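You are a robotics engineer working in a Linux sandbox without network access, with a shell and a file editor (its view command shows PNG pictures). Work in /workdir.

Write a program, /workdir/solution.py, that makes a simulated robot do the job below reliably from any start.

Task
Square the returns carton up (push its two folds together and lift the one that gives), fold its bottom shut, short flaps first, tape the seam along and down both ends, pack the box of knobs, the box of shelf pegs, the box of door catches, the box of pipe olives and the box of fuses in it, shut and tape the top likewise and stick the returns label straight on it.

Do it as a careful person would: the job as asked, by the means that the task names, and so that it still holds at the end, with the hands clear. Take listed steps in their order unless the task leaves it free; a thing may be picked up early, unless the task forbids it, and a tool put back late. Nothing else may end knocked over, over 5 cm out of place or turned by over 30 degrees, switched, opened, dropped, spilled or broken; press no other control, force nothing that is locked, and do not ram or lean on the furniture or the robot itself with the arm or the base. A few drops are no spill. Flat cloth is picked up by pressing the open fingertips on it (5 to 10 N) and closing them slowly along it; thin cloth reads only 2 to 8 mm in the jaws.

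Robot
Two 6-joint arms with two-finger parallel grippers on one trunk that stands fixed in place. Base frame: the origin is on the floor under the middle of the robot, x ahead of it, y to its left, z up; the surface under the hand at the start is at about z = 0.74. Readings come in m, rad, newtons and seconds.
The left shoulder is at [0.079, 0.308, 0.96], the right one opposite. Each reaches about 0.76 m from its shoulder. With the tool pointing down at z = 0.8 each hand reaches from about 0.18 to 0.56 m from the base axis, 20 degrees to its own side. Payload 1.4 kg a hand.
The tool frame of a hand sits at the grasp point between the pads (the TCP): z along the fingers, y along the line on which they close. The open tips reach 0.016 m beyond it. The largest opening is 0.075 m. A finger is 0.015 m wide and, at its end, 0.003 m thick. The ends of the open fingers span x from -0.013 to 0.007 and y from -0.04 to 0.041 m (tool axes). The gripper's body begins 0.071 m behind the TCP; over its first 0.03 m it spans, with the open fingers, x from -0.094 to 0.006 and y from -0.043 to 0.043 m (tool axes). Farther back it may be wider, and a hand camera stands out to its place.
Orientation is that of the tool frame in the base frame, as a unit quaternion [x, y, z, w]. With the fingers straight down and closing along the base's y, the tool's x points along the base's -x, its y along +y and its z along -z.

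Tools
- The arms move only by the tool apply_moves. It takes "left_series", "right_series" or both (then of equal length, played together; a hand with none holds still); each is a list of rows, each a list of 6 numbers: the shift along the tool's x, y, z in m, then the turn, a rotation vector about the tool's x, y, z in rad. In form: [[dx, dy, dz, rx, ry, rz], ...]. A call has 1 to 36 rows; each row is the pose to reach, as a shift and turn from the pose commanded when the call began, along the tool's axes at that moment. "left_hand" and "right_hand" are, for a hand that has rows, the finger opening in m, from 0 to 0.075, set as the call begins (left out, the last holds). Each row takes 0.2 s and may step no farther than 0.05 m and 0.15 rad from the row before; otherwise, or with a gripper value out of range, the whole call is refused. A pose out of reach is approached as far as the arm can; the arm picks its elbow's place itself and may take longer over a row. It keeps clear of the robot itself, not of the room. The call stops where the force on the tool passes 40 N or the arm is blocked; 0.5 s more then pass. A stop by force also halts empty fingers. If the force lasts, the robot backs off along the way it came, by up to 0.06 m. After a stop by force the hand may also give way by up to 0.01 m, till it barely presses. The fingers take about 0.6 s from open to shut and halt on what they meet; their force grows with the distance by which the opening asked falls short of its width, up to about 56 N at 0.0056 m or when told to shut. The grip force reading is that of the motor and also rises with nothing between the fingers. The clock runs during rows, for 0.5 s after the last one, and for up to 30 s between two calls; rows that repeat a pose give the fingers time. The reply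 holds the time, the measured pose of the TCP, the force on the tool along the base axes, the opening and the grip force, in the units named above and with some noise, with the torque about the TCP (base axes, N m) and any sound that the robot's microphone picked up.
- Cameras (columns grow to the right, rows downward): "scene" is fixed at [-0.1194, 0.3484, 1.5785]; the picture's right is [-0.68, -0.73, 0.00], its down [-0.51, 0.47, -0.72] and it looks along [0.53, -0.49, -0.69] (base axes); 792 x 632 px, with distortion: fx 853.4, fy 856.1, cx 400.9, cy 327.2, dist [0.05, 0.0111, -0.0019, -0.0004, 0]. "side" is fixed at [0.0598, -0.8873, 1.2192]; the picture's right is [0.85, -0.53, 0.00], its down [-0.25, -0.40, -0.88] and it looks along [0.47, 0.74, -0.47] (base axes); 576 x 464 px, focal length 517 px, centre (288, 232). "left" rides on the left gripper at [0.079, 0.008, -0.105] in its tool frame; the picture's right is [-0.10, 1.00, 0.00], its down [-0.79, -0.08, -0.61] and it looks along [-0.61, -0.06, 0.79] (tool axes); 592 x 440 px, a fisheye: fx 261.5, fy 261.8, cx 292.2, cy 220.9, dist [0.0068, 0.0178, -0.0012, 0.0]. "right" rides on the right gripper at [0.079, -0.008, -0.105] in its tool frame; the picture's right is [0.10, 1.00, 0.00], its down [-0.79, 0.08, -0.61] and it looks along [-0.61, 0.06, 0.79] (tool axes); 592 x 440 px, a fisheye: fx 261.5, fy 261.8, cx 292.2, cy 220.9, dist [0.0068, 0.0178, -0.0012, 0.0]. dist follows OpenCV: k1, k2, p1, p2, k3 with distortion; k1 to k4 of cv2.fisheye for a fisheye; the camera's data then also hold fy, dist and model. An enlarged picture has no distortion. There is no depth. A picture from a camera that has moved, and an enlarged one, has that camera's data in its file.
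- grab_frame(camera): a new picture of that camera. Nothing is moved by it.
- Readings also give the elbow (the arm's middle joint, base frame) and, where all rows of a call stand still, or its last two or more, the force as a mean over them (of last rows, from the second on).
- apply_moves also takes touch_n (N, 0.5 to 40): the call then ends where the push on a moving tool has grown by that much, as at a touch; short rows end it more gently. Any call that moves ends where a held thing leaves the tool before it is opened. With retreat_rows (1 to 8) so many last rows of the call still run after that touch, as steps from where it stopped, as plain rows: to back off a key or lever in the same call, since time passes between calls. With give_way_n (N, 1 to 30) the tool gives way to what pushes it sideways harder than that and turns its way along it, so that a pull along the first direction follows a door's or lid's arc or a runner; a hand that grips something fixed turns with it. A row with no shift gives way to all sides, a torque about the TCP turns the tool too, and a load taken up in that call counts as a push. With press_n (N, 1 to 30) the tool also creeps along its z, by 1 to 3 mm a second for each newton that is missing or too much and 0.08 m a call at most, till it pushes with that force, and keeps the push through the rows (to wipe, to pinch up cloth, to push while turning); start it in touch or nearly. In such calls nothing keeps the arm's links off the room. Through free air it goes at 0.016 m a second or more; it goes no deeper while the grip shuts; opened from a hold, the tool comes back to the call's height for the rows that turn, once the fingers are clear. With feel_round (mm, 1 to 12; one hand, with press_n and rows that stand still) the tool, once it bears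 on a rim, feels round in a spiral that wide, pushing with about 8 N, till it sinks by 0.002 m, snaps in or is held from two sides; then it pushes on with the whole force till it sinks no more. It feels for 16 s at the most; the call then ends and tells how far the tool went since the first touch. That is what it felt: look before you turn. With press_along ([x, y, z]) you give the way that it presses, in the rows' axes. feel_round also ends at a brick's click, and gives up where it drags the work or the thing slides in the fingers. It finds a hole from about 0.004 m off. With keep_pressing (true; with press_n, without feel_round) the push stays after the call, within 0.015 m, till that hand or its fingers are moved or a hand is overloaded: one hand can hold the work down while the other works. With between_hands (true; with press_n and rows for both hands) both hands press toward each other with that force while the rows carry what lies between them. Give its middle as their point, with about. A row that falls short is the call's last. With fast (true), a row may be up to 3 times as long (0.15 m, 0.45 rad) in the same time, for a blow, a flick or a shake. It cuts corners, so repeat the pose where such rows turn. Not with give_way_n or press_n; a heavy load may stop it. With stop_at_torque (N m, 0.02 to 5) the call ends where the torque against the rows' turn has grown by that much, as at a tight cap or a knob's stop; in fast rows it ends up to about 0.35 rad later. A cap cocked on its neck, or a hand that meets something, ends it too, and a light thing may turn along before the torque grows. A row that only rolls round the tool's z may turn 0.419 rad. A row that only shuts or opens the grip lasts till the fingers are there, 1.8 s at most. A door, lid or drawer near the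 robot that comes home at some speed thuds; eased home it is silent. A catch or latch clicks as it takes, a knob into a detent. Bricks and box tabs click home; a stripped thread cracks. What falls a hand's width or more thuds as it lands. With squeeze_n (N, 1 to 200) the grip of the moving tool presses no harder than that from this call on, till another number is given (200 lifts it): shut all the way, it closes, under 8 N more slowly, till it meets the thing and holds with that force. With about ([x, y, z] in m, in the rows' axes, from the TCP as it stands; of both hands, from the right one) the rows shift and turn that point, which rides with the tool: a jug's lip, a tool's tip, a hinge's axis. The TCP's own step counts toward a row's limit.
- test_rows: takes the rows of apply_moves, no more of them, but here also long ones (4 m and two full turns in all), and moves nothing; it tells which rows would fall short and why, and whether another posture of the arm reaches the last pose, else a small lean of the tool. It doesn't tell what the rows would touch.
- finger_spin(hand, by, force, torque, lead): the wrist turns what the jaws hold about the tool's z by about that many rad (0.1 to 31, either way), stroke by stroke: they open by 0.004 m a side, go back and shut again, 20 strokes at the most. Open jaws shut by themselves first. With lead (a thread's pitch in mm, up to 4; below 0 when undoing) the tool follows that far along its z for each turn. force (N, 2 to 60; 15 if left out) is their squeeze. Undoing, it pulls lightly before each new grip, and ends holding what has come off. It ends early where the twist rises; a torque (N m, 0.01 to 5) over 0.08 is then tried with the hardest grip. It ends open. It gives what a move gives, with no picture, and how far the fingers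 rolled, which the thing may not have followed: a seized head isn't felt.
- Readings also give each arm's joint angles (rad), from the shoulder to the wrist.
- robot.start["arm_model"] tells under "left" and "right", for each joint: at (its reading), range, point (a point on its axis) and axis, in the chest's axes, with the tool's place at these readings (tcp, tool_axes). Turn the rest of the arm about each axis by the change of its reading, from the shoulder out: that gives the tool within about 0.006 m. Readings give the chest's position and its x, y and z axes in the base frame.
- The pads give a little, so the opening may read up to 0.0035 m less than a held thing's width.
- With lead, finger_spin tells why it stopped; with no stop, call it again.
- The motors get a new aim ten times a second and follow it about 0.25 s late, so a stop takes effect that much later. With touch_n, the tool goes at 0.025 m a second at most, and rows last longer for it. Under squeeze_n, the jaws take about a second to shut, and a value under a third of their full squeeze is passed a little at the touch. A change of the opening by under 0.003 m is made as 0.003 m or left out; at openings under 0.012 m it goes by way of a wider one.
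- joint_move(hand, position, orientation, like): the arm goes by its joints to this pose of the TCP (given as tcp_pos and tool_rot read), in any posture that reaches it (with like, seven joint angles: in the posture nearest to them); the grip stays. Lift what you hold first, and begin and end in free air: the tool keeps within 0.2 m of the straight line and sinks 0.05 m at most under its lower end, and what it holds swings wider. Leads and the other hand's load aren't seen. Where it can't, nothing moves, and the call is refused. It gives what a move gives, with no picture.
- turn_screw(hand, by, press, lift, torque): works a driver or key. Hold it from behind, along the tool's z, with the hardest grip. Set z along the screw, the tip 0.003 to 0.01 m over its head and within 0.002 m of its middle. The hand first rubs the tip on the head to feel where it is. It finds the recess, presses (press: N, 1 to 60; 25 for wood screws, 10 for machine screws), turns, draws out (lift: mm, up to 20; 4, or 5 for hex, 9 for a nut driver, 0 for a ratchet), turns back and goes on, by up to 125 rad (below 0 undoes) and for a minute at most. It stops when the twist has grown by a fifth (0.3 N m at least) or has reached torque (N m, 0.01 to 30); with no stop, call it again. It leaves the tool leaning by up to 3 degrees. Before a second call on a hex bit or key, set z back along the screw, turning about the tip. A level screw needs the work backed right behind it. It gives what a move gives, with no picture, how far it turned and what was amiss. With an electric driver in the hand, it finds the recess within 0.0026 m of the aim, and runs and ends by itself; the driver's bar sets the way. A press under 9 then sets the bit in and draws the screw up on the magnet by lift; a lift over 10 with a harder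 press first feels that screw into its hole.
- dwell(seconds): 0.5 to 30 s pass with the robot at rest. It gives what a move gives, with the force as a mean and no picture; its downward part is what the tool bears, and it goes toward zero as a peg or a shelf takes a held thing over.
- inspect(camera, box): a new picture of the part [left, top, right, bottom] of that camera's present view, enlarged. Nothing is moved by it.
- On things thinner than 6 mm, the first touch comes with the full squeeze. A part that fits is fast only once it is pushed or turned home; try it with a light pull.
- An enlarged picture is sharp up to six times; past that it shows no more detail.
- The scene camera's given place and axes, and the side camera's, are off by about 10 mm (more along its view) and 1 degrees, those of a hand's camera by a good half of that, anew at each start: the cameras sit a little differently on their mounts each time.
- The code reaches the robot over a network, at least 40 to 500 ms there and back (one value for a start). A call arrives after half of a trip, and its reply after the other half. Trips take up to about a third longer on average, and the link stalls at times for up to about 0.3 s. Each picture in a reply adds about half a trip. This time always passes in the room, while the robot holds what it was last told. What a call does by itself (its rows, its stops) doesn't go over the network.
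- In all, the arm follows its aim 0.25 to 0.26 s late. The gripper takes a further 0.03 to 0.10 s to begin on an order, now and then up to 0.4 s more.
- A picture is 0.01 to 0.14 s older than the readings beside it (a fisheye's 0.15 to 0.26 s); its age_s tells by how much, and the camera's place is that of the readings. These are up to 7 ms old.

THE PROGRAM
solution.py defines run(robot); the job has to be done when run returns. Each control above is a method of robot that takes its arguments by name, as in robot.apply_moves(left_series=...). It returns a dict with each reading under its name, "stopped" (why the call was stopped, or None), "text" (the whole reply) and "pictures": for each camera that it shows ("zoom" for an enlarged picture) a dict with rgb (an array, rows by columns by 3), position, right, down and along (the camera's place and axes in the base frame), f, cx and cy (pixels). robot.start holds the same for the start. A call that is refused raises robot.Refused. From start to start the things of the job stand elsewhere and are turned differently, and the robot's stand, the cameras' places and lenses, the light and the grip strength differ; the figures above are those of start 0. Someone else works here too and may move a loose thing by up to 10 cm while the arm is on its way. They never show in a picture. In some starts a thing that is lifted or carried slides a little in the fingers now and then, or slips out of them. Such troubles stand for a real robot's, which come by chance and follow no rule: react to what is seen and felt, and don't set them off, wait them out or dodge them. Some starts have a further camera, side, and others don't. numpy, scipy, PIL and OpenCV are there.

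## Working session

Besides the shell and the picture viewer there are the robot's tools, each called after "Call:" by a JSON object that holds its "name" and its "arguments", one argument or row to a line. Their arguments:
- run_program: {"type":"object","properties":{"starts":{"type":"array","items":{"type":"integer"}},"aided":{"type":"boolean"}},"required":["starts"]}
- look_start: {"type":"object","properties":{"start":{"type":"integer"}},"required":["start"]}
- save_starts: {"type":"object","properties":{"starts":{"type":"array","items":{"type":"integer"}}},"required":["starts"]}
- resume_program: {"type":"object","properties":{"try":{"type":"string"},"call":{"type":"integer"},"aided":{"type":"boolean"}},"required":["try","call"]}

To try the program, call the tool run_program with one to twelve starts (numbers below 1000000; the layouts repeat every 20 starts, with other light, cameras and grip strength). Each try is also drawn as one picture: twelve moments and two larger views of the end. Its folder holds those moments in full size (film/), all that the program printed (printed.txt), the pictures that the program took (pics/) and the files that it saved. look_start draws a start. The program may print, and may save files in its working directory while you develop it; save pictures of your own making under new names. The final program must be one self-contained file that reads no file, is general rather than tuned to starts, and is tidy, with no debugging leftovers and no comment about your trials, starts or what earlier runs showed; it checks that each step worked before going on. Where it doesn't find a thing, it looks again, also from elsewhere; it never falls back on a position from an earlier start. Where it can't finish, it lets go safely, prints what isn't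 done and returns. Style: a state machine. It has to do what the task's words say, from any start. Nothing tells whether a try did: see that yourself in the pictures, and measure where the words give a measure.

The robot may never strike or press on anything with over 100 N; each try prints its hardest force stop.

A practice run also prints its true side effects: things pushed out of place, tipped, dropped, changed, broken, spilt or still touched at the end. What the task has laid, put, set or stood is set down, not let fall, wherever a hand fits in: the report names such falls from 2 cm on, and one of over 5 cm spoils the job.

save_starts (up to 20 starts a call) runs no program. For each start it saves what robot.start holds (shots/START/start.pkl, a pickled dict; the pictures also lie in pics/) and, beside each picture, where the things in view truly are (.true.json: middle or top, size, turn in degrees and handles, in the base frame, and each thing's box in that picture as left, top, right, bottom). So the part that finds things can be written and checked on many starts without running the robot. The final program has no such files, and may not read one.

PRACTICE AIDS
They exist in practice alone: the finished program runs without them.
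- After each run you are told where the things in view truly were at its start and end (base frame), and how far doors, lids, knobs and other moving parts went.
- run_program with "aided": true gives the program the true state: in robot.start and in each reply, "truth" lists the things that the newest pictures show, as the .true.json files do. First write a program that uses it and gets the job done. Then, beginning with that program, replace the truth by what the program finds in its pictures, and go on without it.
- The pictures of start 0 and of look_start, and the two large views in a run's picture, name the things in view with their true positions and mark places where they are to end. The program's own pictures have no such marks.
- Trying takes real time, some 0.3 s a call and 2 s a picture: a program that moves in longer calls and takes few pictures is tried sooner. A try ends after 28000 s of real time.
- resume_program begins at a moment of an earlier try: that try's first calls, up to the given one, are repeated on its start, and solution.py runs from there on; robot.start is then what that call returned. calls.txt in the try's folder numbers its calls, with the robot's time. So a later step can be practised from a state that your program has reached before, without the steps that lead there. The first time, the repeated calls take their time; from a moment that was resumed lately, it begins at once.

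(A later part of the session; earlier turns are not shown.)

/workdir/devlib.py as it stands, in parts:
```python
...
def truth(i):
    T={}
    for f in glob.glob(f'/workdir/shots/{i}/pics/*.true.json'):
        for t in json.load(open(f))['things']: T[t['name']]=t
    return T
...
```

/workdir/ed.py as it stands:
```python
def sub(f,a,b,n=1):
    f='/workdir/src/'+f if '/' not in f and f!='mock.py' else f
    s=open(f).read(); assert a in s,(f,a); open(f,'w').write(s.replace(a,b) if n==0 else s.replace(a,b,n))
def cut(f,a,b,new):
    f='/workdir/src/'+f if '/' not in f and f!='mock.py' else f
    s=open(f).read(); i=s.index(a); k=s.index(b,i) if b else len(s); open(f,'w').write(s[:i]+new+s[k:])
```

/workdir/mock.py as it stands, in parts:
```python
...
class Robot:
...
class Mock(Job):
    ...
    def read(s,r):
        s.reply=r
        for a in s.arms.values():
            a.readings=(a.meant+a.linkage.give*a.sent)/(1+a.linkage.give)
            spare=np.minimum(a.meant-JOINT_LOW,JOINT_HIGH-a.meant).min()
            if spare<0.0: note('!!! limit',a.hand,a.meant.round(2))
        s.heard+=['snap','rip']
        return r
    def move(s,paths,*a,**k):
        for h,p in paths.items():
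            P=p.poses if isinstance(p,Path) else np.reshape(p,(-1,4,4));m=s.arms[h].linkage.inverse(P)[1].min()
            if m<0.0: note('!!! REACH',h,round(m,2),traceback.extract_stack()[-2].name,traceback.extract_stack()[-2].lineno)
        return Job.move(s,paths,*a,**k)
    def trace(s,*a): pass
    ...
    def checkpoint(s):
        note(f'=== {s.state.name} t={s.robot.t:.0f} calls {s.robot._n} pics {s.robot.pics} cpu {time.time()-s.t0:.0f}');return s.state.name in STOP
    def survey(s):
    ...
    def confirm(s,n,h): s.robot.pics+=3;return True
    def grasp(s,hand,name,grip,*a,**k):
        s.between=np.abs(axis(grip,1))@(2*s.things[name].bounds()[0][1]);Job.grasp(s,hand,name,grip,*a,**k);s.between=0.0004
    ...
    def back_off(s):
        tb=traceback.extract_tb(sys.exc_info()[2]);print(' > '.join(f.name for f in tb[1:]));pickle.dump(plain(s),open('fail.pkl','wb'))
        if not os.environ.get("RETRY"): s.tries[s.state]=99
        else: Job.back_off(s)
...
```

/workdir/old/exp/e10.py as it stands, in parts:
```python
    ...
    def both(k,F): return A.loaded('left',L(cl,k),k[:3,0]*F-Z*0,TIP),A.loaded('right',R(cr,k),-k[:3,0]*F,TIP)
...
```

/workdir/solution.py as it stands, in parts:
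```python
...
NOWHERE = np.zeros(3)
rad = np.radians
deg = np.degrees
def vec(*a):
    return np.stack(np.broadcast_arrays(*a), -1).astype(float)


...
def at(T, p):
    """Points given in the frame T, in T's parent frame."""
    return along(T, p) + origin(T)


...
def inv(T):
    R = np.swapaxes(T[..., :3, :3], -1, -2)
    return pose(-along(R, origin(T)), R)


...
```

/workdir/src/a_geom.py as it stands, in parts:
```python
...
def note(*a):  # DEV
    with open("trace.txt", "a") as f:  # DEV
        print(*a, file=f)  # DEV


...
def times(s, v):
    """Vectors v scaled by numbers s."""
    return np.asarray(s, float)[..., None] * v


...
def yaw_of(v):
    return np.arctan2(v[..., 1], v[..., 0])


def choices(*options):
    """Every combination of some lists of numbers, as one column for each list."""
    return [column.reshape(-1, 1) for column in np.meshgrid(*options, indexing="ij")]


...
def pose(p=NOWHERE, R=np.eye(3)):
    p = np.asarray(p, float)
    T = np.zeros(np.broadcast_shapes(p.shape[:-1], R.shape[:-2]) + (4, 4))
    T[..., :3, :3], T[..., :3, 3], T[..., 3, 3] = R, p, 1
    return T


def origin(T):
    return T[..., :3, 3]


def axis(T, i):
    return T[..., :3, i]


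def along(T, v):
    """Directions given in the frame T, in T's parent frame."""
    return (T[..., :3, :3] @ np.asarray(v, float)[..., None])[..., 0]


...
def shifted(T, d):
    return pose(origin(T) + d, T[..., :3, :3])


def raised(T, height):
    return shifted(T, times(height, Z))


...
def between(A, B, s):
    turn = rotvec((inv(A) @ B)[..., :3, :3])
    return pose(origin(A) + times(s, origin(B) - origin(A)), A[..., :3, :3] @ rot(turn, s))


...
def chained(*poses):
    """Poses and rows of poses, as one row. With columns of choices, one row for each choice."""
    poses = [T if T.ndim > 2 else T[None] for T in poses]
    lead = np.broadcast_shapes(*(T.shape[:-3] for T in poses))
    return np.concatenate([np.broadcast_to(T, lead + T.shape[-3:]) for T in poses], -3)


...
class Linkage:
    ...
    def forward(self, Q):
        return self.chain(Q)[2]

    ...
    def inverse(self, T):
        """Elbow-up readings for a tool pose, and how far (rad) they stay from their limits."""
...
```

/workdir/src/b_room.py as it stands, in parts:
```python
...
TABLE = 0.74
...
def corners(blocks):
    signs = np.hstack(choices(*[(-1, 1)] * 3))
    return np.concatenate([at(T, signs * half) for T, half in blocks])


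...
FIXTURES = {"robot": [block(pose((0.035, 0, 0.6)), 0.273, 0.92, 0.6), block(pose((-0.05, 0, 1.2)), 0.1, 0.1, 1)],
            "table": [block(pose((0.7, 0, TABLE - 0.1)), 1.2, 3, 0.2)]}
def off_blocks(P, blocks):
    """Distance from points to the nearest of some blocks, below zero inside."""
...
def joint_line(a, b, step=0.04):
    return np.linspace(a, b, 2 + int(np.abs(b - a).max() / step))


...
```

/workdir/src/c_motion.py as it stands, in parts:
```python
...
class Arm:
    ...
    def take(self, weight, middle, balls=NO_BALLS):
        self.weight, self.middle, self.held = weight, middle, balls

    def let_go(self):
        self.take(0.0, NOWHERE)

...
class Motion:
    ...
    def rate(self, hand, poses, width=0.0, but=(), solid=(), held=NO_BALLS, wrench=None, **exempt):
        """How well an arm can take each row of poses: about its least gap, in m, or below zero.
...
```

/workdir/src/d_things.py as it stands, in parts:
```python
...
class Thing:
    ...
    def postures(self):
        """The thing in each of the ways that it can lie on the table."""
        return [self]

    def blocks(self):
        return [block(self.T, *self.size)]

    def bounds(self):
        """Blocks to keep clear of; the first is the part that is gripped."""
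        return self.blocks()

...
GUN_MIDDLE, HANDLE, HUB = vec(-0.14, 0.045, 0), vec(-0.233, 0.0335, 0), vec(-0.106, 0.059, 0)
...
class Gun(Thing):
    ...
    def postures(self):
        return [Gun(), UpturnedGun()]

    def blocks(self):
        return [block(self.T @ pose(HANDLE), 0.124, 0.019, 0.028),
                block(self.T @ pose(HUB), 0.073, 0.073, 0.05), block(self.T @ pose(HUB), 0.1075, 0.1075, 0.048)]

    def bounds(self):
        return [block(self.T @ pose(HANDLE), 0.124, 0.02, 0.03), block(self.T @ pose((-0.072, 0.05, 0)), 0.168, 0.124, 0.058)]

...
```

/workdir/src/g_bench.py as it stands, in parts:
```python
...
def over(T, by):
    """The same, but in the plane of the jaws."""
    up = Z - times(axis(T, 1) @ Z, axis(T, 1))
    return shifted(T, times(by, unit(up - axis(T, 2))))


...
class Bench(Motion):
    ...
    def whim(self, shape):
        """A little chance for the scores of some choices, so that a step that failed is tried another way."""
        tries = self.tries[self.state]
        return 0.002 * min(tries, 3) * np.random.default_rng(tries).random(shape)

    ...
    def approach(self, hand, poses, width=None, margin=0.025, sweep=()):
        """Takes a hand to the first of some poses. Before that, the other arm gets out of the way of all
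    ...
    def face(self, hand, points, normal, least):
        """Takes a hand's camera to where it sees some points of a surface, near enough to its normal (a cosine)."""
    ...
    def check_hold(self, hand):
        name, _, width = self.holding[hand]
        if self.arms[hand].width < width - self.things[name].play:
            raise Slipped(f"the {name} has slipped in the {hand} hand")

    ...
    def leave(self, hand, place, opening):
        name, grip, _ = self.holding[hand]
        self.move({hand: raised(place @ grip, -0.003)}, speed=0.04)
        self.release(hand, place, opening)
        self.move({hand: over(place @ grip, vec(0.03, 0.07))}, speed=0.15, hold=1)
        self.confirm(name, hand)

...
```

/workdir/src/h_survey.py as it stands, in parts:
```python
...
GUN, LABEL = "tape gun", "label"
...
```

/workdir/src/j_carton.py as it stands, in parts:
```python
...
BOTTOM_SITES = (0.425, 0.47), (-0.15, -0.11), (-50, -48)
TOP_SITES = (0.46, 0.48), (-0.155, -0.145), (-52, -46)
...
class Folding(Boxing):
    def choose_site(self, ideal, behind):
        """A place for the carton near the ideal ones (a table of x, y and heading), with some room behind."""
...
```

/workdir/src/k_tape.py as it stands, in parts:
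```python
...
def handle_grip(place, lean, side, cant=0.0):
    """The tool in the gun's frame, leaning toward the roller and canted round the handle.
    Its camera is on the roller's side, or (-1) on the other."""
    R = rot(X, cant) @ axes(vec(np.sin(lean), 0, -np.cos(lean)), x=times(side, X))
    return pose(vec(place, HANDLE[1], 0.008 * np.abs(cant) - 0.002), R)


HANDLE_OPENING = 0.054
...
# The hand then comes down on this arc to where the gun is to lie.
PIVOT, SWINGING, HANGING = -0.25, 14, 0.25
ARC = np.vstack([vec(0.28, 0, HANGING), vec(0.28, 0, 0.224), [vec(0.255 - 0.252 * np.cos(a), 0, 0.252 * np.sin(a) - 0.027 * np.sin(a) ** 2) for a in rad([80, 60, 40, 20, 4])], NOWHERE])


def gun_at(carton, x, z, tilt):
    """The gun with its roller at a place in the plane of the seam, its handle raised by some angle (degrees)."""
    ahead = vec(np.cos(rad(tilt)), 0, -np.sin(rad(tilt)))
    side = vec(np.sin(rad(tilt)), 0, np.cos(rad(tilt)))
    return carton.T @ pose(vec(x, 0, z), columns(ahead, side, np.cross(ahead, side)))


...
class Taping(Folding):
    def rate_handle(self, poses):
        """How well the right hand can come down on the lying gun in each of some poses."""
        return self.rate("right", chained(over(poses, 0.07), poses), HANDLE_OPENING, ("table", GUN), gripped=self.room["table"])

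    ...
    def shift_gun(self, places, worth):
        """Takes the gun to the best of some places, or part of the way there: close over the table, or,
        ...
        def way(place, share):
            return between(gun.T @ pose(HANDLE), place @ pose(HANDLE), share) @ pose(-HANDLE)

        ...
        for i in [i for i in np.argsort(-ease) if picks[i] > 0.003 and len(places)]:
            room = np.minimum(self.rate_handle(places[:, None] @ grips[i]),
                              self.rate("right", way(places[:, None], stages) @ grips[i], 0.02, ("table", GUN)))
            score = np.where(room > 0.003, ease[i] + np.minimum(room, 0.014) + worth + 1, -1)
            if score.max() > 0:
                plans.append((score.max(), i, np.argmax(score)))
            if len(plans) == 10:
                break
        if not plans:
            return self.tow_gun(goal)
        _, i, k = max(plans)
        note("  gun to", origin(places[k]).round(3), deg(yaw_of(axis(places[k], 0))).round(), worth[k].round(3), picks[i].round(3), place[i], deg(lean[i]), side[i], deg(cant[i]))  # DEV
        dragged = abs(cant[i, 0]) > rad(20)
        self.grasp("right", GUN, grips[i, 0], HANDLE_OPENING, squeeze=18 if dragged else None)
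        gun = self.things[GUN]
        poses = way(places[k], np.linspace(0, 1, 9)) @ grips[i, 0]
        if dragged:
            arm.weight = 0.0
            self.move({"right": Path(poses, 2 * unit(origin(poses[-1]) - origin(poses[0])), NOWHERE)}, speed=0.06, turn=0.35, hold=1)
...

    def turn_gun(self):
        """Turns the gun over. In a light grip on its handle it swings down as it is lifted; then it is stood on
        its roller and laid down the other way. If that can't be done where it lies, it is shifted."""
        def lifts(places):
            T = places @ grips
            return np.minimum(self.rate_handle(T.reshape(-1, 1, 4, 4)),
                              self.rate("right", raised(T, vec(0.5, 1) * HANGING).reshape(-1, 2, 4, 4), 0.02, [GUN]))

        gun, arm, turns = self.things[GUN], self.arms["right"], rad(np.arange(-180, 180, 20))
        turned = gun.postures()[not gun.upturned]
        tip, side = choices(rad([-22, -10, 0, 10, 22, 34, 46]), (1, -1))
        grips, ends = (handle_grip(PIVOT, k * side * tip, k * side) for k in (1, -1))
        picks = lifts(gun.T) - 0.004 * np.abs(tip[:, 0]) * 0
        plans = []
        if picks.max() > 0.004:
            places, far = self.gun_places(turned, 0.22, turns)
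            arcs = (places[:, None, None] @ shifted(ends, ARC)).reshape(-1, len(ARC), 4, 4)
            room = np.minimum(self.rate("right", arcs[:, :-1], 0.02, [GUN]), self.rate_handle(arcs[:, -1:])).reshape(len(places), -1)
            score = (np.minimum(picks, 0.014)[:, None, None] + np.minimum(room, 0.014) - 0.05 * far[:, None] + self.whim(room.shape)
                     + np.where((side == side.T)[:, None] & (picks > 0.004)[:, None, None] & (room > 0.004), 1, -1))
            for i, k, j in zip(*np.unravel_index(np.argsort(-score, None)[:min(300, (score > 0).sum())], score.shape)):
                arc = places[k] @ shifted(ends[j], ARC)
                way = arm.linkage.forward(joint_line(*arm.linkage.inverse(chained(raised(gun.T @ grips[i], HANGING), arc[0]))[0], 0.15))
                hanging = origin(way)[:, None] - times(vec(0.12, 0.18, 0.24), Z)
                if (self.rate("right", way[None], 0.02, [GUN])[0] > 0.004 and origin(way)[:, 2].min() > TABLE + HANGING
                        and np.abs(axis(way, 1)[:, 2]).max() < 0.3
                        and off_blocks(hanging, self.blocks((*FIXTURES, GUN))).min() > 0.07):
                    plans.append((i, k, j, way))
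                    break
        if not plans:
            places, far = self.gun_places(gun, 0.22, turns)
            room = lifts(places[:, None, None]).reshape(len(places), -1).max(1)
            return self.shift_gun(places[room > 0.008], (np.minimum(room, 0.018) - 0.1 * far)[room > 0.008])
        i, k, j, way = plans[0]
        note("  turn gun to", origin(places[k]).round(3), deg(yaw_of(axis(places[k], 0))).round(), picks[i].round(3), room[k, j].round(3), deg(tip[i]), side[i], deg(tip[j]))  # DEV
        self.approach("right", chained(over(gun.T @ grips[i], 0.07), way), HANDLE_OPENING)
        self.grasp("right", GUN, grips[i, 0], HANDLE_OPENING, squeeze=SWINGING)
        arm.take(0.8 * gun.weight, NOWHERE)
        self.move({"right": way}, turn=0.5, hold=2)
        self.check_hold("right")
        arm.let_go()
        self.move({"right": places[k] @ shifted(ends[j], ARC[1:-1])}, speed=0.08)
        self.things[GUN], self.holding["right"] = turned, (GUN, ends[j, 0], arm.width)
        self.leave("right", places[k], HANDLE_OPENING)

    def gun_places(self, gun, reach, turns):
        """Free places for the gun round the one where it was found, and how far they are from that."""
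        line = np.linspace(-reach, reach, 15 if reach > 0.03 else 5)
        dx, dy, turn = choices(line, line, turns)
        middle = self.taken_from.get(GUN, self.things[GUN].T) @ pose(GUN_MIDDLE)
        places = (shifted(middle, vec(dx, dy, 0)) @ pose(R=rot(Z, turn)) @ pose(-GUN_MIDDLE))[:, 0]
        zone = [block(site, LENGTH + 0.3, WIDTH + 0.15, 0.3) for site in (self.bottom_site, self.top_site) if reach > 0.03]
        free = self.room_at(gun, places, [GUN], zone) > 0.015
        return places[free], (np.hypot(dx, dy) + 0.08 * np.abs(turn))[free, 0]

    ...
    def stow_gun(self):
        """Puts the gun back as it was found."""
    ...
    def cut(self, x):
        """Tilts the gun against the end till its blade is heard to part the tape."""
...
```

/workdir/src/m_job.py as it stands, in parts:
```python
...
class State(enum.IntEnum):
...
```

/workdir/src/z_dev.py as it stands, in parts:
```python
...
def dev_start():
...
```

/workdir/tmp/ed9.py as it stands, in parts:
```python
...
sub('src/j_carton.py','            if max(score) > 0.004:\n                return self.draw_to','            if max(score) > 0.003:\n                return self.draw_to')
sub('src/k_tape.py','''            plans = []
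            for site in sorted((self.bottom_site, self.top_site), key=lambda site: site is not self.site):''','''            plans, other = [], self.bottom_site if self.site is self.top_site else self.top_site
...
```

```bash
cd /workdir && python3 - <<'E'
from ed import *
cut('src/k_tape.py','ARC = np.vstack','\n\n\ndef gun_at','''ARC = vec((0.3, 0.3, 0.25, 0.195, 0.115, 0.05, 0.01, 0, 0), 0, (HANGING, 0.224, 0.226, 0.22, 0.185, 0.123, 0.045, 0.012, 0))''')
sub('src/k_tape.py',' - 0.004 * np.abs(tip[:, 0]) * 0','')
sub('src/k_tape.py','chained(over(gun.T @ grips[i], 0.07), way), HANDLE_OPENING)','chained(over(gun.T @ grips[i], 0.07), way, arc), HANDLE_OPENING)')
sub('src/k_tape.py','self.move({"right": places[k] @ shifted(ends[j], ARC[1:-1])}, speed=0.08)','self.move({"right": arc[1:-1]}, speed=0.08)')
E
cat > tmp/e_turn.py <<'E'
def EXPERIMENT(self):
    global SWINGING
    SWINGING = (14, 10, 20)[dev_start() % 3]
    self.survey()
    self.bottom_site, self.top_site = self.choose_site(BOTTOM_SITES, 0.16), self.choose_site(TOP_SITES, 0.1)
    self.state = State.STOW
    def look():
        g = self.things[GUN]
        self.face("right", corners(g.blocks()), Z, 0.95)
        v = self.eyes.take("right"); note("TRUTH", [t for n, t in self.eyes.truth.items() if "gun" in n], "believed", g.upturned, at(g.T, HANDLE).round(3), deg(yaw_of(axis(g.T, 0))))
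        self.confirm(GUN, "right")
    for goal in (True, False, True, False):
        for k in range(6):
            if self.things[GUN].upturned == goal: break
            try: self.turn_gun()
            except self.mishaps as t:
                note("!!! TROUBLE", t, __import__("traceback").format_exc()[-300:]); self.tries[self.state] += 1; self.back_off()
        self.checkpoint()
        try: look()
        except self.mishaps as t: note("!!! look", t)
    self.stow_gun()
E
sed -n 1,200p mock.py | head -120
```

```text
"""Planning dry run with fake vision: python3 mock.py START... (uses src/)"""
import sys,os,glob,time,traceback
sys.path.insert(0,'/workdir')
import devlib as D
exec(''.join(open(f).read() for f in sorted(glob.glob('/workdir/src/*.py'))))
if 'EXTRA' in os.environ: exec(open(os.environ['EXTRA']).read())
LEFT=[.33,.23,.31,.33,.28,.32,.27,.39,.29,.37,.32,.42,.22,.37,.28,.32,.32,.40,.33,.32]
class Refused(Exception): pass
class Robot:
    Refused=Refused
    def __init__(s,i): s.start=D.start(i);s._n=1;s.t=0;s.pics=0
    def test_rows(s,**k): return {}
    def dwell(s,seconds): s.t+=seconds
    def apply_moves(s,**k):
        n=max(len(k.get(h+'_series',[])) for h in HANDS);assert 0<n<=36;s._n+=1;s.t+=0.2*n+0.8
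        for h in HANDS:
            if h+'_hand' in k:
                w=k[h+'_hand'];assert 0<=w<=0.075;s.job.arms[h].width=w if w>0 else s.job.between
        return {'stopped':None,'time_s':s.t}
class Mock(Job):
    between=0.0004
    def read(s,r):
        s.reply=r
        for a in s.arms.values():
            a.readings=(a.meant+a.linkage.give*a.sent)/(1+a.linkage.give)
            spare=np.minimum(a.meant-JOINT_LOW,JOINT_HIGH-a.meant).min()
            if spare<0.0: note('!!! limit',a.hand,a.meant.round(2))
        s.heard+=['snap','rip']
        return r
    def move(s,paths,*a,**k):
        for h,p in paths.items():
            P=p.poses if isinstance(p,Path) else np.reshape(p,(-1,4,4));m=s.arms[h].linkage.inverse(P)[1].min()
            if m<0.0: note('!!! REACH',h,round(m,2),traceback.extract_stack()[-2].name,traceback.extract_stack()[-2].lineno)
        return Job.move(s,paths,*a,**k)
    def trace(s,*a): pass
    def show(s,*a): pass
    def checkpoint(s):
        note(f'=== {s.state.name} t={s.robot.t:.0f} calls {s.robot._n} pics {s.robot.pics} cpu {time.time()-s.t0:.0f}');return s.state.name in STOP
    def survey(s):
        T=D.truth(s.i);c=T['returns carton'];R=rot(Z,rad(c['yaw']))@rot(X,SHUT)
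        s.eyes.expect(Carton(pose(vec(*c['centre'][:2],0.7436)+R@heading(FLAT)*0.085,R),FLAT),np.zeros(15))
        g=GUNS[s.i];front=g['table'][0][0];left=LEFT[s.i]
        s.table=(front,0.9),(left-1.18,left)
        s.room['card']=g['card'] or [block(lying(front+0.45,-0.38,TABLE,0)@pose(R=rot(Y,rad(12)))@pose((0.1,0,0.16)),0.2,0.46,0.36)]
        for n in BOXES:
            t=T['box of '+n];s.enter(n,Box(n).placed(lying(*t['centre'],rad(t['yaw']))))
        t=T['returns label'];s.enter(LABEL,Label().placed(lying(*t['centre'],rad(t['yaw']+90))))
        s.enter(GUN,Gun().placed(g['gun']));s.robot.t+=45;s.robot.pics+=18
        if s.mix>=6: s.shuffle2()
        elif s.mix: s.shuffle()
        rng=np.random.default_rng(s.i+int(os.environ.get('SEED',0))*100)
        for h in HANDS:
            C=arm_covariance(h)
            if 'SEED' in os.environ: E=pickle.load(open('/workdir/tmp/errors.pkl','rb'));s.eyes.errors[SPAN[h]]=rng.multivariate_normal(E.mean(0),1.7*np.cov(E.T));note('errors',h,(s.eyes.errors[SPAN[h]][[0,8,9,10]]*(1000,57,57,57)).round(1))
            else: s.eyes.errors[SPAN[h]]+=C[0]/C[0,0]*float(os.environ.get('SHIFT',0))
        s.eyes.correct_arms()
    def shuffle(s):
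        """another layout: things of other layouts, jittered"""
        rng=np.random.default_rng(s.mix*100+s.i);front=s.table[0][0];y0=D.truth(s.i)['returns carton']['centre'][1]
        for n in [*BOXES,LABEL]: del s.room[n]
        def jit(T,d,a): return shifted(T@pose(R=rot(Z,rad(a)*rng.uniform(-1,1))),vec(*rng.uniform(-d,d,2),0))
        def far(p): return min(norm((p-S)[:2]) for S in SHOULDER.values())
        T=s.carton.T;p=origin(T);R=rot(Z,rad(8)*rng.uniform(-1,1))
        s.eyes.expect(Carton(pose(p+vec(*rng.uniform(-.02,.02,2),0),R@T[:3,:3]),FLAT),np.zeros(15));s.room['carton']=s.carton.blocks()
        for _ in range(50):
            g=jit(GUNS[s.i]['gun'],0.03,10)
            if s.room_at(s.things[GUN],g[None],[GUN])[0]>0.015: s.enter(GUN,Gun().placed(g));break
        for n in [LABEL,*BOXES]:
            for k in range(2000):
                j=rng.integers(20);T=D.truth(j);t=T['returns label' if n==LABEL else 'box of '+n]
                p=np.array(t['centre'])+0.6*vec(front-GUNS[j]['table'][0][0],y0-T['returns carton']['centre'][1],0)
                P=jit(lying(*p,rad(t['yaw']+90)),0.025,12 if n==LABEL else 180)
                if s.room_at(s.things[n],P[None],[n])[0]>0.022 and far(origin(P))<(0.67 if n==LABEL else 0.69): break
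            else: print('no place',n)
            s.enter(n,s.things[n].placed(P))
        cv2.imwrite('start.png',plot(s))
    def shuffle2(s):
        """another layout: each thing lies on the table as in some other layout"""
        rng=np.random.default_rng(s.mix*100+s.i);O=vec(s.table[0][0],LEFT[s.i],0)+vec(*rng.uniform(-.015,.015,2),0)
        s.table=(O[0],0.9),(O[1]-1.18,O[1])
        for n in [*BOXES,LABEL,GUN,'card','carton']: s.room.pop(n,None)
        def other():
            j=rng.integers(20);return j,O-vec(GUNS[j]['table'][0][0],LEFT[j],0)
        def jit(T,d,a): return shifted(T@pose(R=rot(Z,rad(a)*rng.uniform(-1,1))),vec(*rng.uniform(-d,d,2),0))
        def far(p): return min(norm((p-S)[:2]) for S in SHOULDER.values())
        while 1:
            j,d=other();c=D.truth(j)['returns carton'];R=rot(Z,rad(c['yaw']+rng.uniform(-5,5)))@rot(X,SHUT);p=vec(*c['centre'][:2],0.7436)+d+vec(*rng.uniform(-.015,.015,2),0)
            if p[0]<0.54 and p[1]>-0.355: break
        s.eyes.expect(Carton(pose(p+R@heading(FLAT)*0.085,R),FLAT),np.zeros(15));s.room['carton']=s.carton.blocks()
        for k in range(500):
            j,d=other()
            if GUNS[j]['card']:
                s.room['card']=[(shifted(T,d),h) for T,h in GUNS[j]['card']]
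                if off_blocks(corners(s.room['carton']),s.room['card']).min()>0.0: break
        for k in range(2000):
            j,d=other();g=jit(shifted(GUNS[j]['gun'],d),0.015,6)
            if s.room_at(s.things[GUN],g[None],[GUN])[0]>0.01 and far(at(g,GUN_MIDDLE))<0.71: break
        else: print('no place gun')
        s.enter(GUN,Gun().placed(g))
        for n in [LABEL,*BOXES]:
            for k in range(3000):
                j,d=other();t=D.truth(j)['returns label' if n==LABEL else 'box of '+n]
                P=jit(lying(*(t['centre']+d),rad(t['yaw']+90)),0.012+k*1e-5,8 if n==LABEL else 180)
                if s.room_at(s.things[n],P[None],[n])[0]>0.022 and far(origin(P))<(0.67 if n==LABEL else 0.69): break
            else: print('no place',n)
            s.enter(n,s.things[n].placed(P))
        cv2.imwrite('start.png',plot(s))
    def find(s,n): s.enter(n,s.things[n])
    def set_down(s):
        for h,(n,g,w) in s.holding.items(): s.between=w
        Job.set_down(s);s.between=0.0004
    def watch(s,hands=HANDS,sure=None): s.robot.pics+=3
    def confirm(s,n,h): s.robot.pics+=3;return True
    def grasp(s,hand,name,grip,*a,**k):
        s.between=np.abs(axis(grip,1))@(2*s.things[name].bounds()[0][1]);Job.grasp(s,hand,name,grip,*a,**k);s.between=0.0004
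    def pinch(s,h): s.between=0.003;Job.pinch(s,h);s.between=0.0004
    def check_packed(s,n): s.look_inside.__func__ and s.face('right',corners(s.things[n].placed(s.carton.T@s.packed[n]).blocks())[1::2],Z,0.97);s.robot.pics+=1
    def hanging(s): pass
    def give_up(s): print("gave up")
    def gauge_gun(s): s.robot.pics+=3
```

```bash
cd /workdir && sed -n 120,200p mock.py; cat allmock.sh; nproc
```

```text
    def gauge_gun(s): s.robot.pics+=3
    def check_tape(s):
        for h,p,n in(('right',vec(0,0,LID),Z),('right',vec(END,0,0.03),X),('left',vec(-END,0,0.03),-X)): s.face(h,at(s.carton.T,p)[None],along(s.carton.T,n),0.7)
        return True
    def check_label(s,side): pass
    def gauge_label(s):
        s.face("right", at(s.label_place(s.label_plan[1]), vec((-0.03, 0.01, 0.05), 0, 0.06)), Z, 0.92);s.arms['left'].let_go()
        e=origin(s.arms['right'].goal@HAND_CAMERA)-origin(s.label_place(s.label_plan[1]));note('  label eye',norm(e).round(2),unit(e)[2].round(2));return pose()
    def back_off(s):
        tb=traceback.extract_tb(sys.exc_info()[2]);print(' > '.join(f.name for f in tb[1:]));pickle.dump(plain(s),open('fail.pkl','wb'))
        if not os.environ.get("RETRY"): s.tries[s.state]=99
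        else: Job.back_off(s)
GUNS=pickle.load(open('/workdir/tmp/guns.pkl','rb'))
TRIES=4
def main():
    global STOP
    STOP=os.environ.get('STOP','').split()
    for i in map(int,sys.argv[1:]):
        os.makedirs(f'/workdir/tmp/mock/{i}',exist_ok=True);os.chdir(f'/workdir/tmp/mock/{i}');os.system('rm -f trace.txt fail.pkl')
        r=Robot(i%20);j=Mock(r);r.job=j;j.i=i%20;j.mix=i//20;j.t0=time.time();print(i,end=' ')
        try: j.run()
        except Exception: print(traceback.format_exc()[-600:])
        import resource;print('   mem',resource.getrusage(0).ru_maxrss//1000) if i%10==9 else 0;sys.stdout.flush()

def plot(j,extra=(),S=520):
    im=np.full((int(.75*S),int(1.0*S),3),255,np.uint8)
    def px(P): return np.stack([(0.45-P[...,1])*S,(0.85-P[...,0])*S],-1).round().astype(np.int32)
    def poly(b,c,fill=False):
        h=cv2.convexHull(px(corners([b])))
        cv2.fillConvexPoly(im,h,c) if fill else cv2.polylines(im,[h],True,c,1,cv2.LINE_AA)
    (f,_),(r,l)=j.table;poly(block(pose(((f+.9)/2,(r+l)/2,0)),.9-f,l-r,1),(225,240,250),True)
    for h in HANDS: cv2.circle(im,tuple(px(SHOULDER[h]).tolist()),int(.48*S),(170,170,170),1)
    col={'knobs':(160,0,130),'shelf pegs':(0,150,0),'door catches':(0,120,255),'pipe olives':(220,80,0),'fuses':(0,200,220)}
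    for n,B in j.room.items():
        if n in FIXTURES: continue
        for b in B: poly(b,col.get(n,(80,80,80)),n in col)
    for b,c in extra: poly(b,c)
    cv2.putText(im,str(j.i),(5,20),0,.7,(0,0,0),2);return im
if __name__=='__main__': main()
#!/bin/bash
cd /workdir; export OMP_NUM_THREADS=1 OPENBLAS_NUM_THREADS=1
(python3 mock.py $(seq 0 9) > tmp/s_a.txt 2>&1 & python3 mock.py $(seq 10 19) > tmp/s_b.txt 2>&1; wait); cat tmp/s_a.txt tmp/s_b.txt | grep -v "^Not done" | cut -c1-200
2
```

```bash
cd /workdir && cat > tmp/mk_turn.py <<'E'
import sys,os
sys.path.insert(0,'/workdir')
import mock as M
from mock import *
exec(open('/workdir/tmp/e_turn.py').read(), M.__dict__)
for i in map(int,sys.argv[1:]):
    os.makedirs(f'/workdir/tmp/mock/{i}',exist_ok=True);os.chdir(f'/workdir/tmp/mock/{i}');os.system('rm -f trace.txt')
    r=Robot(i%20);j=Mock(r);r.job=j;j.i=i%20;j.mix=0;j.t0=time.time();j.face=lambda *a:None;j.eyes.take=lambda *a:None;j.eyes.truth={}
    try: M.EXPERIMENT(j)
    except Exception: print(traceback.format_exc()[-600:])
    print(i, round(time.time()-j.t0)); os.system("grep -h 'turn gun\|gun to\|tow\|!!!' trace.txt | cut -c1-150")
E
SEED=1 ./py tmp/mk_turn.py 0 5 16 14
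```

```text
  gun to [ 0.597 -0.778  0.769] -37.0 0.012 0.021 [-0.195] [22.] [-1] [0.]
  gun to [ 0.597 -0.778  0.769] -37.0 0.012 0.024 [-0.195] [22.] [-1] [0.]
  gun to [ 0.597 -0.778  0.769] -37.0 0.012 0.024 [-0.195] [22.] [-1] [0.]
  gun to [ 0.597 -0.778  0.769] -37.0 0.012 0.024 [-0.195] [22.] [-1] [0.]
  gun to [ 0.597 -0.778  0.769] -37.0 0.012 0.024 [-0.195] [22.] [-1] [0.]
  gun to [ 0.597 -0.778  0.769] -37.0 0.012 0.024 [-0.195] [22.] [-1] [0.]
  gun to [ 0.597 -0.778  0.769] -37.0 0.012 0.024 [-0.195] [22.] [-1] [0.]
  gun to [ 0.597 -0.778  0.769] -37.0 0.012 0.024 [-0.195] [22.] [-1] [0.]
  gun to [ 0.597 -0.778  0.769] -37.0 0.012 0.024 [-0.195] [22.] [-1] [0.]
  gun to [ 0.597 -0.778  0.769] -37.0 0.012 0.024 [-0.195] [22.] [-1] [0.]
  gun to [ 0.597 -0.778  0.769] -37.0 0.012 0.024 [-0.195] [22.] [-1] [0.]
  gun to [ 0.597 -0.778  0.769] -37.0 0.012 0.024 [-0.195] [22.] [-1] [0.]
  gun to [ 0.655 -0.696  0.769] 3.0 -0.0 0.024 [-0.195] [22.] [-1] [0.]
  gun to [ 0.582 -0.684  0.769] -10.0 0.015 0.014 [-0.195] [10.] [-1] [0.]
  turn gun to [ 0.259 -0.547  0.769] 170.0 0.019 0.022 [-22.] [-1] [-22.]
  gun to [ 0.535 -0.636  0.769] 10.0 0.012 0.014 [-0.235] [-10.] [1] [12.]
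  turn gun to [ 0.301 -0.606  0.769] -70.0 0.019 0.007 [34.] [1] [-22.]
  gun to [ 0.551 -0.684  0.769] -10.0 0.012 0.016 [-0.275] [-10.] [-1] [0.]
  turn gun to [ 0.259 -0.547  0.769] 170.0 0.021 0.022 [-22.] [-1] [-22.]
  gun to [ 0.535 -0.636  0.769] 10.0 0.012 0.014 [-0.235] [-10.] [1] [12.]
  turn gun to [ 0.301 -0.606  0.769] -70.0 0.019 0.007 [34.] [1] [-22.]
  gun to [ 0.598 -0.636  0.769] 10.0 -0.0 0.016 [-0.275] [-10.] [-1] [0.]
  gun to [ 0.561 -0.715  0.769] -16.0 0.015 0.014 [-0.195] [10.] [-1] [0.]
  turn gun to [ 0.286 -0.519  0.769] 164.0 0.025 0.02 [-22.] [-1] [-22.]
  gun to [ 0.446 -0.568  0.769] 44.0 -0.008 0.018 [-0.195] [-10.] [1] [0.]
  turn gun to [ 0.286 -0.519  0.769] 164.0 0.01 0.02 [34.] [-1] [-22.]
  gun to [ 0.488 -0.731  0.769] 4.0 -0.001 0.018 [-0.195] [-10.] [1] [0.]
  gun to [ 0.561 -0.715  0.769] -16.0 0.015 0.014 [-0.195] [10.] [-1] [0.]
  turn gun to [ 0.286 -0.519  0.769] 164.0 0.025 0.02 [-22.] [-1] [-22.]
  gun to [ 0.446 -0.568  0.769] 44.0 -0.008 0.018 [-0.195] [-10.] [1] [0.]
  turn gun to [ 0.286 -0.519  0.769] 164.0 0.01 0.02 [34.] [-1] [-22.]
  gun to [ 0.547 -0.454  0.769] 60.0 -0.035 0.018 [-0.195] [-10.] [1] [0.]
  gun to [ 0.582 -0.668  0.769] 4.0 -0.0 0.014 [-0.195] [10.] [-1] [0.]
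  gun to [ 0.591 -0.748  0.769] -29.0 0.005 0.02 [-0.195] [46.] [-1] [0.]
  gun to [ 0.591 -0.748  0.769] -29.0 0.005 0.014 [-0.195] [10.] [-1] [0.]
  gun to [ 0.591 -0.748  0.769] -29.0 0.005 0.014 [-0.195] [10.] [-1] [0.]
  gun to [ 0.591 -0.748  0.769] -29.0 0.005 0.014 [-0.195] [10.] [-1] [0.]
  gun to [ 0.591 -0.748  0.769] -29.0 0.005 0.014 [-0.195] [10.] [-1] [0.]
  gun to [ 0.591 -0.748  0.769] -29.0 0.005 0.014 [-0.195] [10.] [-1] [0.]
  gun to [ 0.591 -0.748  0.769] -29.0 0.005 0.014 [-0.195] [10.] [-1] [0.]
  gun to [ 0.591 -0.748  0.769] -29.0 0.005 0.014 [-0.195] [10.] [-1] [0.]
  gun to [ 0.591 -0.748  0.769] -29.0 0.005 0.014 [-0.195] [10.] [-1] [0.]
  gun to [ 0.591 -0.748  0.769] -29.0 0.005 0.014 [-0.195] [10.] [-1] [0.]
  gun to [ 0.591 -0.748  0.769] -29.0 0.005 0.014 [-0.195] [10.] [-1] [0.]
  gun to [ 0.591 -0.748  0.769] -29.0 0.005 0.014 [-0.195] [10.] [-1] [0.]
  gun to [ 0.7   -0.69   0.769] 11.0 -0.0 0.024 [-0.195] [46.] [-1] [0.]
0 6
5 4
16 4
14 6/workdir/tmp/mk_turn.py:11: SyntaxWarning: invalid escape sequence '\|'
  print(i, round(time.time()-j.t0)); os.system("grep -h 'turn gun\|gun to\|tow\|!!!' trace.txt | cut -c1-150")
```

```bash
cd /workdir && python3 - <<'E'
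from ed import *
sub('src/k_tape.py','''                hanging = origin(way)''','''                if os.environ.get("DBG"): note("   try", (score > 0).sum(), len(places), (room > 0.004).sum(), picks.round(3), self.rate("right", way[None], 0.02, [GUN])[0].round(3), origin(way)[:, 2].min().round(3), np.abs(axis(way, 1)[:, 2]).max().round(2))  # DEV
                hanging = origin(way)''')
sub('src/k_tape.py','''        if not plans:
            places, far = self.gun_places(gun''','''        if not plans:
            note("   no turn", picks.round(3), *([len(places), (room > 0.004).sum(0)] if picks.max() > 0.004 else []))  # DEV
            places, far = self.gun_places(gun''')
E
DBG=1 SEED=1 ./py tmp/mk_turn.py 0 14 > /dev/null 2>&1; for i in 0 14; do grep -h "try\|no turn" tmp/mock/$i/trace.txt | head -8 | cut -c1-250; done
```

```text
   no turn [-3.886 -2.012 -2.909 -2.961 -2.091 -3.725 -1.288 -4.451 -1.176 -5.249 -1.167 -5.941 -1.192 -6.496]
   no turn [-3.081  0.018 -2.155 -1.834 -2.15  -2.946 -2.145 -3.993 -2.141 -5.121 -2.141 -6.061 -2.144 -6.773] 789 [0 0 0 0 0 0 0 0 0 0 0 0 0 0]
   no turn [-3.081  0.018 -2.155 -1.834 -2.15  -2.946 -2.145 -3.993 -2.141 -5.121 -2.141 -6.061 -2.144 -6.773] 789 [0 0 0 0 0 0 0 0 0 0 0 0 0 0]
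   no turn [-3.081  0.018 -2.155 -1.834 -2.15  -2.946 -2.145 -3.993 -2.141 -5.121 -2.141 -6.061 -2.144 -6.773] 789 [0 0 0 0 0 0 0 0 0 0 0 0 0 0]
   no turn [-3.081  0.018 -2.155 -1.834 -2.15  -2.946 -2.145 -3.993 -2.141 -5.121 -2.141 -6.061 -2.144 -6.773] 789 [0 0 0 0 0 0 0 0 0 0 0 0 0 0]
   no turn [-3.081  0.018 -2.155 -1.834 -2.15  -2.946 -2.145 -3.993 -2.141 -5.121 -2.141 -6.061 -2.144 -6.773] 789 [0 0 0 0 0 0 0 0 0 0 0 0 0 0]
   no turn [-3.081  0.018 -2.155 -1.834 -2.15  -2.946 -2.145 -3.993 -2.141 -5.121 -2.141 -6.061 -2.144 -6.773] 789 [0 0 0 0 0 0 0 0 0 0 0 0 0 0]
   no turn [-3.081  0.018 -2.155 -1.834 -2.15  -2.946 -2.145 -3.993 -2.141 -5.121 -2.141 -6.061 -2.144 -6.773] 789 [0 0 0 0 0 0 0 0 0 0 0 0 0 0]
   no turn [-5.812 -3.93  -4.824 -4.879 -4.005 -5.645 -3.205 -6.377 -2.285 -7.193 -1.417 -7.918 -1.032 -8.525]
   no turn [-2.673  0.018 -1.922 -1.47  -1.902 -2.539 -1.89  -3.548 -1.884 -4.638 -1.891 -5.552 -1.914 -6.25 ] 931 [0 0 0 0 0 0 0 0 0 0 0 0 0 0]
   no turn [-2.673  0.018 -1.922 -1.47  -1.902 -2.539 -1.89  -3.548 -1.884 -4.638 -1.891 -5.552 -1.914 -6.25 ] 931 [0 0 0 0 0 0 0 0 0 0 0 0 0 0]
   no turn [-2.673  0.018 -1.922 -1.47  -1.902 -2.539 -1.89  -3.548 -1.884 -4.638 -1.891 -5.552 -1.914 -6.25 ] 931 [0 0 0 0 0 0 0 0 0 0 0 0 0 0]
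   no turn [-2.673  0.018 -1.922 -1.47  -1.902 -2.539 -1.89  -3.548 -1.884 -4.638 -1.891 -5.552 -1.914 -6.25 ] 931 [0 0 0 0 0 0 0 0 0 0 0 0 0 0]
   no turn [-2.673  0.018 -1.922 -1.47  -1.902 -2.539 -1.89  -3.548 -1.884 -4.638 -1.891 -5.552 -1.914 -6.25 ] 931 [0 0 0 0 0 0 0 0 0 0 0 0 0 0]
   no turn [-2.673  0.018 -1.922 -1.47  -1.902 -2.539 -1.89  -3.548 -1.884 -4.638 -1.891 -5.552 -1.914 -6.25 ] 931 [0 0 0 0 0 0 0 0 0 0 0 0 0 0]
   no turn [-2.673  0.018 -1.922 -1.47  -1.902 -2.539 -1.89  -3.548 -1.884 -4.638 -1.891 -5.552 -1.914 -6.25 ] 931 [0 0 0 0 0 0 0 0 0 0 0 0 0 0]
```

```bash
cd /workdir && python3 - <<'E'
from ed import *
cut('src/k_tape.py','    def turn_gun(self):','    def gun_places(','''    def swings(self, places, side, spans):
        """For the gun lying at each of some places, the best poses of the hand on the pivot of its handle and with
        the gun hanging from that, some way toward the roller; and how well the hand can take both."""
        lean, span = choices(rad(np.arange(-70, 71, 14)), spans)
        low = places[:, None] @ handle_grip(PIVOT, rad([-22, -10, 0, 10, 22, 34, 46]), side)
        high = places[:, None] @ shifted(handle_grip(PIVOT, lean, side), vec(span, 0, HANGING))[:, 0]
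        rooms = (self.rate_handle(low.reshape(-1, 1, 4, 4)).reshape(low.shape[:2]),
                 self.rate("right", high.reshape(-1, 1, 4, 4), 0.02, [GUN]).reshape(high.shape[:2]))
        low, high = (T[np.arange(len(T)), room.argmax(1)] for T, room in zip((low, high), rooms))
        return low, high, np.minimum(*(room.max(1) for room in rooms))

    def plan_turn(self, turned):
        """The grip, the hand's way up and over, its way down, and the place where the gun is then to lie; or None."""
        gun, linkage, plans = self.things[GUN], self.arms["right"].linkage, []
        places, far = self.gun_places(turned, 0.22, ANY_TURN)
        for side in (1, -1):
            (start,), (top,), (lift,) = self.swings(gun.T[None], side, SPANS)
            if lift < 0.004 or not len(places):
                continue
            ends, tops, room = self.swings(places, -side, ARC[0, 0])
            score = np.minimum(room, min(lift, 0.014)) - 0.05 * far + self.whim(len(far))
            for k in [k for k in np.argsort(-score) if room[k] > 0.004][:60]:
                across = linkage.forward(joint_line(*linkage.inverse(chained(top, tops[k]))[0], 0.15))
                way = chained(between(raised(start, 0.04), top, vec(0, 0.3, 0.6)), across)
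                arc = pose(origin(ends[k]) + along(places[k], ARC), between(ends[k], tops[k], ARC[:, 2] / HANGING)[:, :3, :3])
                hanging = origin(across)[:, None] - times(vec(0.12, 0.18, 0.24), Z)
                if (self.rate("right", chained(way, arc[:-2])[None], 0.02, [GUN])[0] > 0.003
                        and origin(across)[:, 2].min() > TABLE + HANGING and np.abs(axis(across, 1)[:, 2]).max() < 0.35
                        and off_blocks(hanging, self.blocks((*FIXTURES, GUN))).min() > 0.07):
                    plans.append((score[k], inv(gun.T) @ start, way, arc, places[k]))
                    break
        return max(plans, key=lambda plan: plan[0])[1:] if plans else None

    def turn_gun(self):
        """Turns the gun over. In a light grip on its handle it swings down as it is lifted; then it is stood on
        its roller and laid down the other way. If that can't be done where it lies, it is shifted."""
        gun, arm = self.things[GUN], self.arms["right"]
        turned = gun.postures()[not gun.upturned]
        plan = self.plan_turn(turned)
        if not plan:
            places, far = self.gun_places(gun, 0.22, ANY_TURN)
            room = self.swings(places, -1, SPANS)[2]
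            return self.shift_gun(places[room > 0.008], (np.minimum(room, 0.018) - 0.1 * far)[room > 0.008])
        grip, way, arc, place = plan
        note("  turn gun to", origin(place).round(3), deg(yaw_of(axis(place, 0))).round(), axis(grip, 2).round(2), axis(grip, 0).round(2), origin(way[3]).round(2), axis(way[3], 2).round(2), axis(arc[0], 2).round(2), axis(arc[-1], 2).round(2), len(way), np.abs(axis(way, 1)[:, 2]).max().round(2))  # DEV
        self.approach("right", chained(over(gun.T @ grip, 0.07), way, arc), HANDLE_OPENING)
        self.grasp("right", GUN, grip, HANDLE_OPENING, squeeze=SWINGING)
        arm.take(0.8 * gun.weight, NOWHERE)
        self.move({"right": way}, turn=0.5, hold=2)
        self.check_hold("right")
        self.eyes.take("scene", corners(gun.bounds()) + 0.15 * Z)  # DEV
        arm.let_go()
        self.move({"right": arc[1:-1]}, speed=0.08)
        self.things[GUN], self.holding["right"] = turned, (GUN, inv(place) @ arc[-1], arm.width)
        self.leave("right", place, HANDLE_OPENING)

''')
sub('src/k_tape.py','PIVOT, SWINGING, HANGING = -0.25, 14, 0.25\n','PIVOT, SWINGING, HANGING = -0.25, 14, 0.25\nSPANS, ANY_TURN = (0, 0.1, 0.2, 0.3), rad(np.arange(-180, 180, 20))\n')
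E
sed -i "s/os.system(\"grep -h 'turn/sys.stdout.flush();os.system(r\"grep -h 'turn/" tmp/mk_turn.py; sed -i 's/j.eyes.take=lambda \*a:None/j.eyes.take=lambda *a:None/' tmp/mk_turn.py
SEED=1 ./py tmp/mk_turn.py 0 5 16 14
```

```text
0 8
  gun to [ 0.655 -0.696  0.769] 3.0 0.018 0.021 [-0.195] [22.] [-1] [0.]
  gun to [ 0.655 -0.696  0.769] 3.0 0.018 0.021 [-0.195] [22.] [-1] [0.]
  gun to [ 0.655 -0.696  0.769] 3.0 0.018 0.021 [-0.195] [22.] [-1] [0.]
  gun to [ 0.655 -0.696  0.769] 3.0 0.018 0.021 [-0.195] [22.] [-1] [0.]
  gun to [ 0.655 -0.696  0.769] 3.0 0.018 0.021 [-0.195] [22.] [-1] [0.]
  gun to [ 0.655 -0.696  0.769] 3.0 0.018 0.021 [-0.195] [22.] [-1] [0.]
  gun to [ 0.655 -0.696  0.769] 3.0 0.018 0.021 [-0.195] [22.] [-1] [0.]
  gun to [ 0.655 -0.696  0.769] 3.0 0.018 0.021 [-0.195] [22.] [-1] [0.]
  gun to [ 0.655 -0.696  0.769] 3.0 0.018 0.021 [-0.195] [22.] [-1] [0.]
  gun to [ 0.655 -0.696  0.769] 3.0 0.018 0.021 [-0.195] [22.] [-1] [0.]
  gun to [ 0.655 -0.696  0.769] 3.0 0.018 0.021 [-0.195] [22.] [-1] [0.]
  gun to [ 0.655 -0.696  0.769] 3.0 0.018 0.021 [-0.195] [22.] [-1] [0.]
5 2
  turn gun to [ 0.259 -0.547  0.769] 170.0 [ 0.37 -0.   -0.93] [-0.93  0.   -0.37] [ 0.44 -0.63  1.02] [ 0.82  0.14 -0.56] [ 0.82 -0.14 -0.56] [ 0.37 
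  turn gun to [ 0.598 -0.636  0.769] 10.0 [-0.37 -0.   -0.93] [ 0.93  0.   -0.37] [ 0.5  -0.62  1.02] [ 0.93 -0.16 -0.34] [ 0.93  0.16 -0.34] [ 0.37  
  turn gun to [ 0.259 -0.547  0.769] 170.0 [ 0.37 -0.   -0.93] [-0.93  0.   -0.37] [ 0.44 -0.63  1.02] [ 0.82  0.14 -0.56] [ 0.82 -0.14 -0.56] [ 0.37 
  turn gun to [ 0.598 -0.636  0.769] 10.0 [-0.37 -0.   -0.93] [ 0.93  0.   -0.37] [ 0.5  -0.62  1.02] [ 0.93 -0.16 -0.34] [ 0.93  0.16 -0.34] [ 0.37  
16 2
  turn gun to [ 0.286 -0.519  0.769] 164.0 [ 0.37  0.   -0.93] [-0.93  0.   -0.37] [ 0.43 -0.64  1.02] [ 0.83  0.05 -0.56] [ 0.64 -0.19 -0.74] [ 0.36 
  turn gun to [ 0.582 -0.668  0.769] 4.0 [-0.37 -0.   -0.93] [ 0.93 -0.   -0.37] [ 0.52 -0.62  1.02] [ 0.9  -0.26 -0.34] [ 0.94  0.06 -0.34] [ 0.37  0
  turn gun to [ 0.286 -0.519  0.769] 164.0 [ 0.37  0.   -0.93] [-0.93  0.   -0.37] [ 0.43 -0.64  1.02] [ 0.83  0.05 -0.56] [ 0.64 -0.19 -0.74] [ 0.36 
  turn gun to [ 0.582 -0.668  0.769] 4.0 [-0.37 -0.   -0.93] [ 0.93 -0.   -0.37] [ 0.52 -0.62  1.02] [ 0.9  -0.26 -0.34] [ 0.94  0.06 -0.34] [ 0.37  0
14 7
  gun to [ 0.7   -0.69   0.769] 11.0 0.018 0.02 [-0.195] [46.] [-1] [0.]
  gun to [ 0.7   -0.69   0.769] 11.0 0.018 0.02 [-0.195] [46.] [-1] [0.]
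  gun to [ 0.7   -0.69   0.769] 11.0 0.018 0.02 [-0.195] [46.] [-1] [0.]
  gun to [ 0.7   -0.69   0.769] 11.0 0.018 0.02 [-0.195] [46.] [-1] [0.]
  gun to [ 0.7   -0.69   0.769] 11.0 0.018 0.02 [-0.195] [46.] [-1] [0.]
  gun to [ 0.7   -0.69   0.769] 11.0 0.018 0.02 [-0.195] [46.] [-1] [0.]
  gun to [ 0.7   -0.69   0.769] 11.0 0.018 0.02 [-0.195] [46.] [-1] [0.]
  gun to [ 0.7   -0.69   0.769] 11.0 0.018 0.02 [-0.195] [46.] [-1] [0.]
  gun to [ 0.7   -0.69   0.769] 11.0 0.018 0.02 [-0.195] [46.] [-1] [0.]
  gun to [ 0.7   -0.69   0.769] 11.0 0.018 0.02 [-0.195] [46.] [-1] [0.]
  gun to [ 0.7   -0.69   0.769] 11.0 0.018 0.02 [-0.195] [46.] [-1] [0.]
  gun to [ 0.7   -0.69   0.769] 11.0 0.018 0.02 [-0.195] [46.] [-1] [0.]
```

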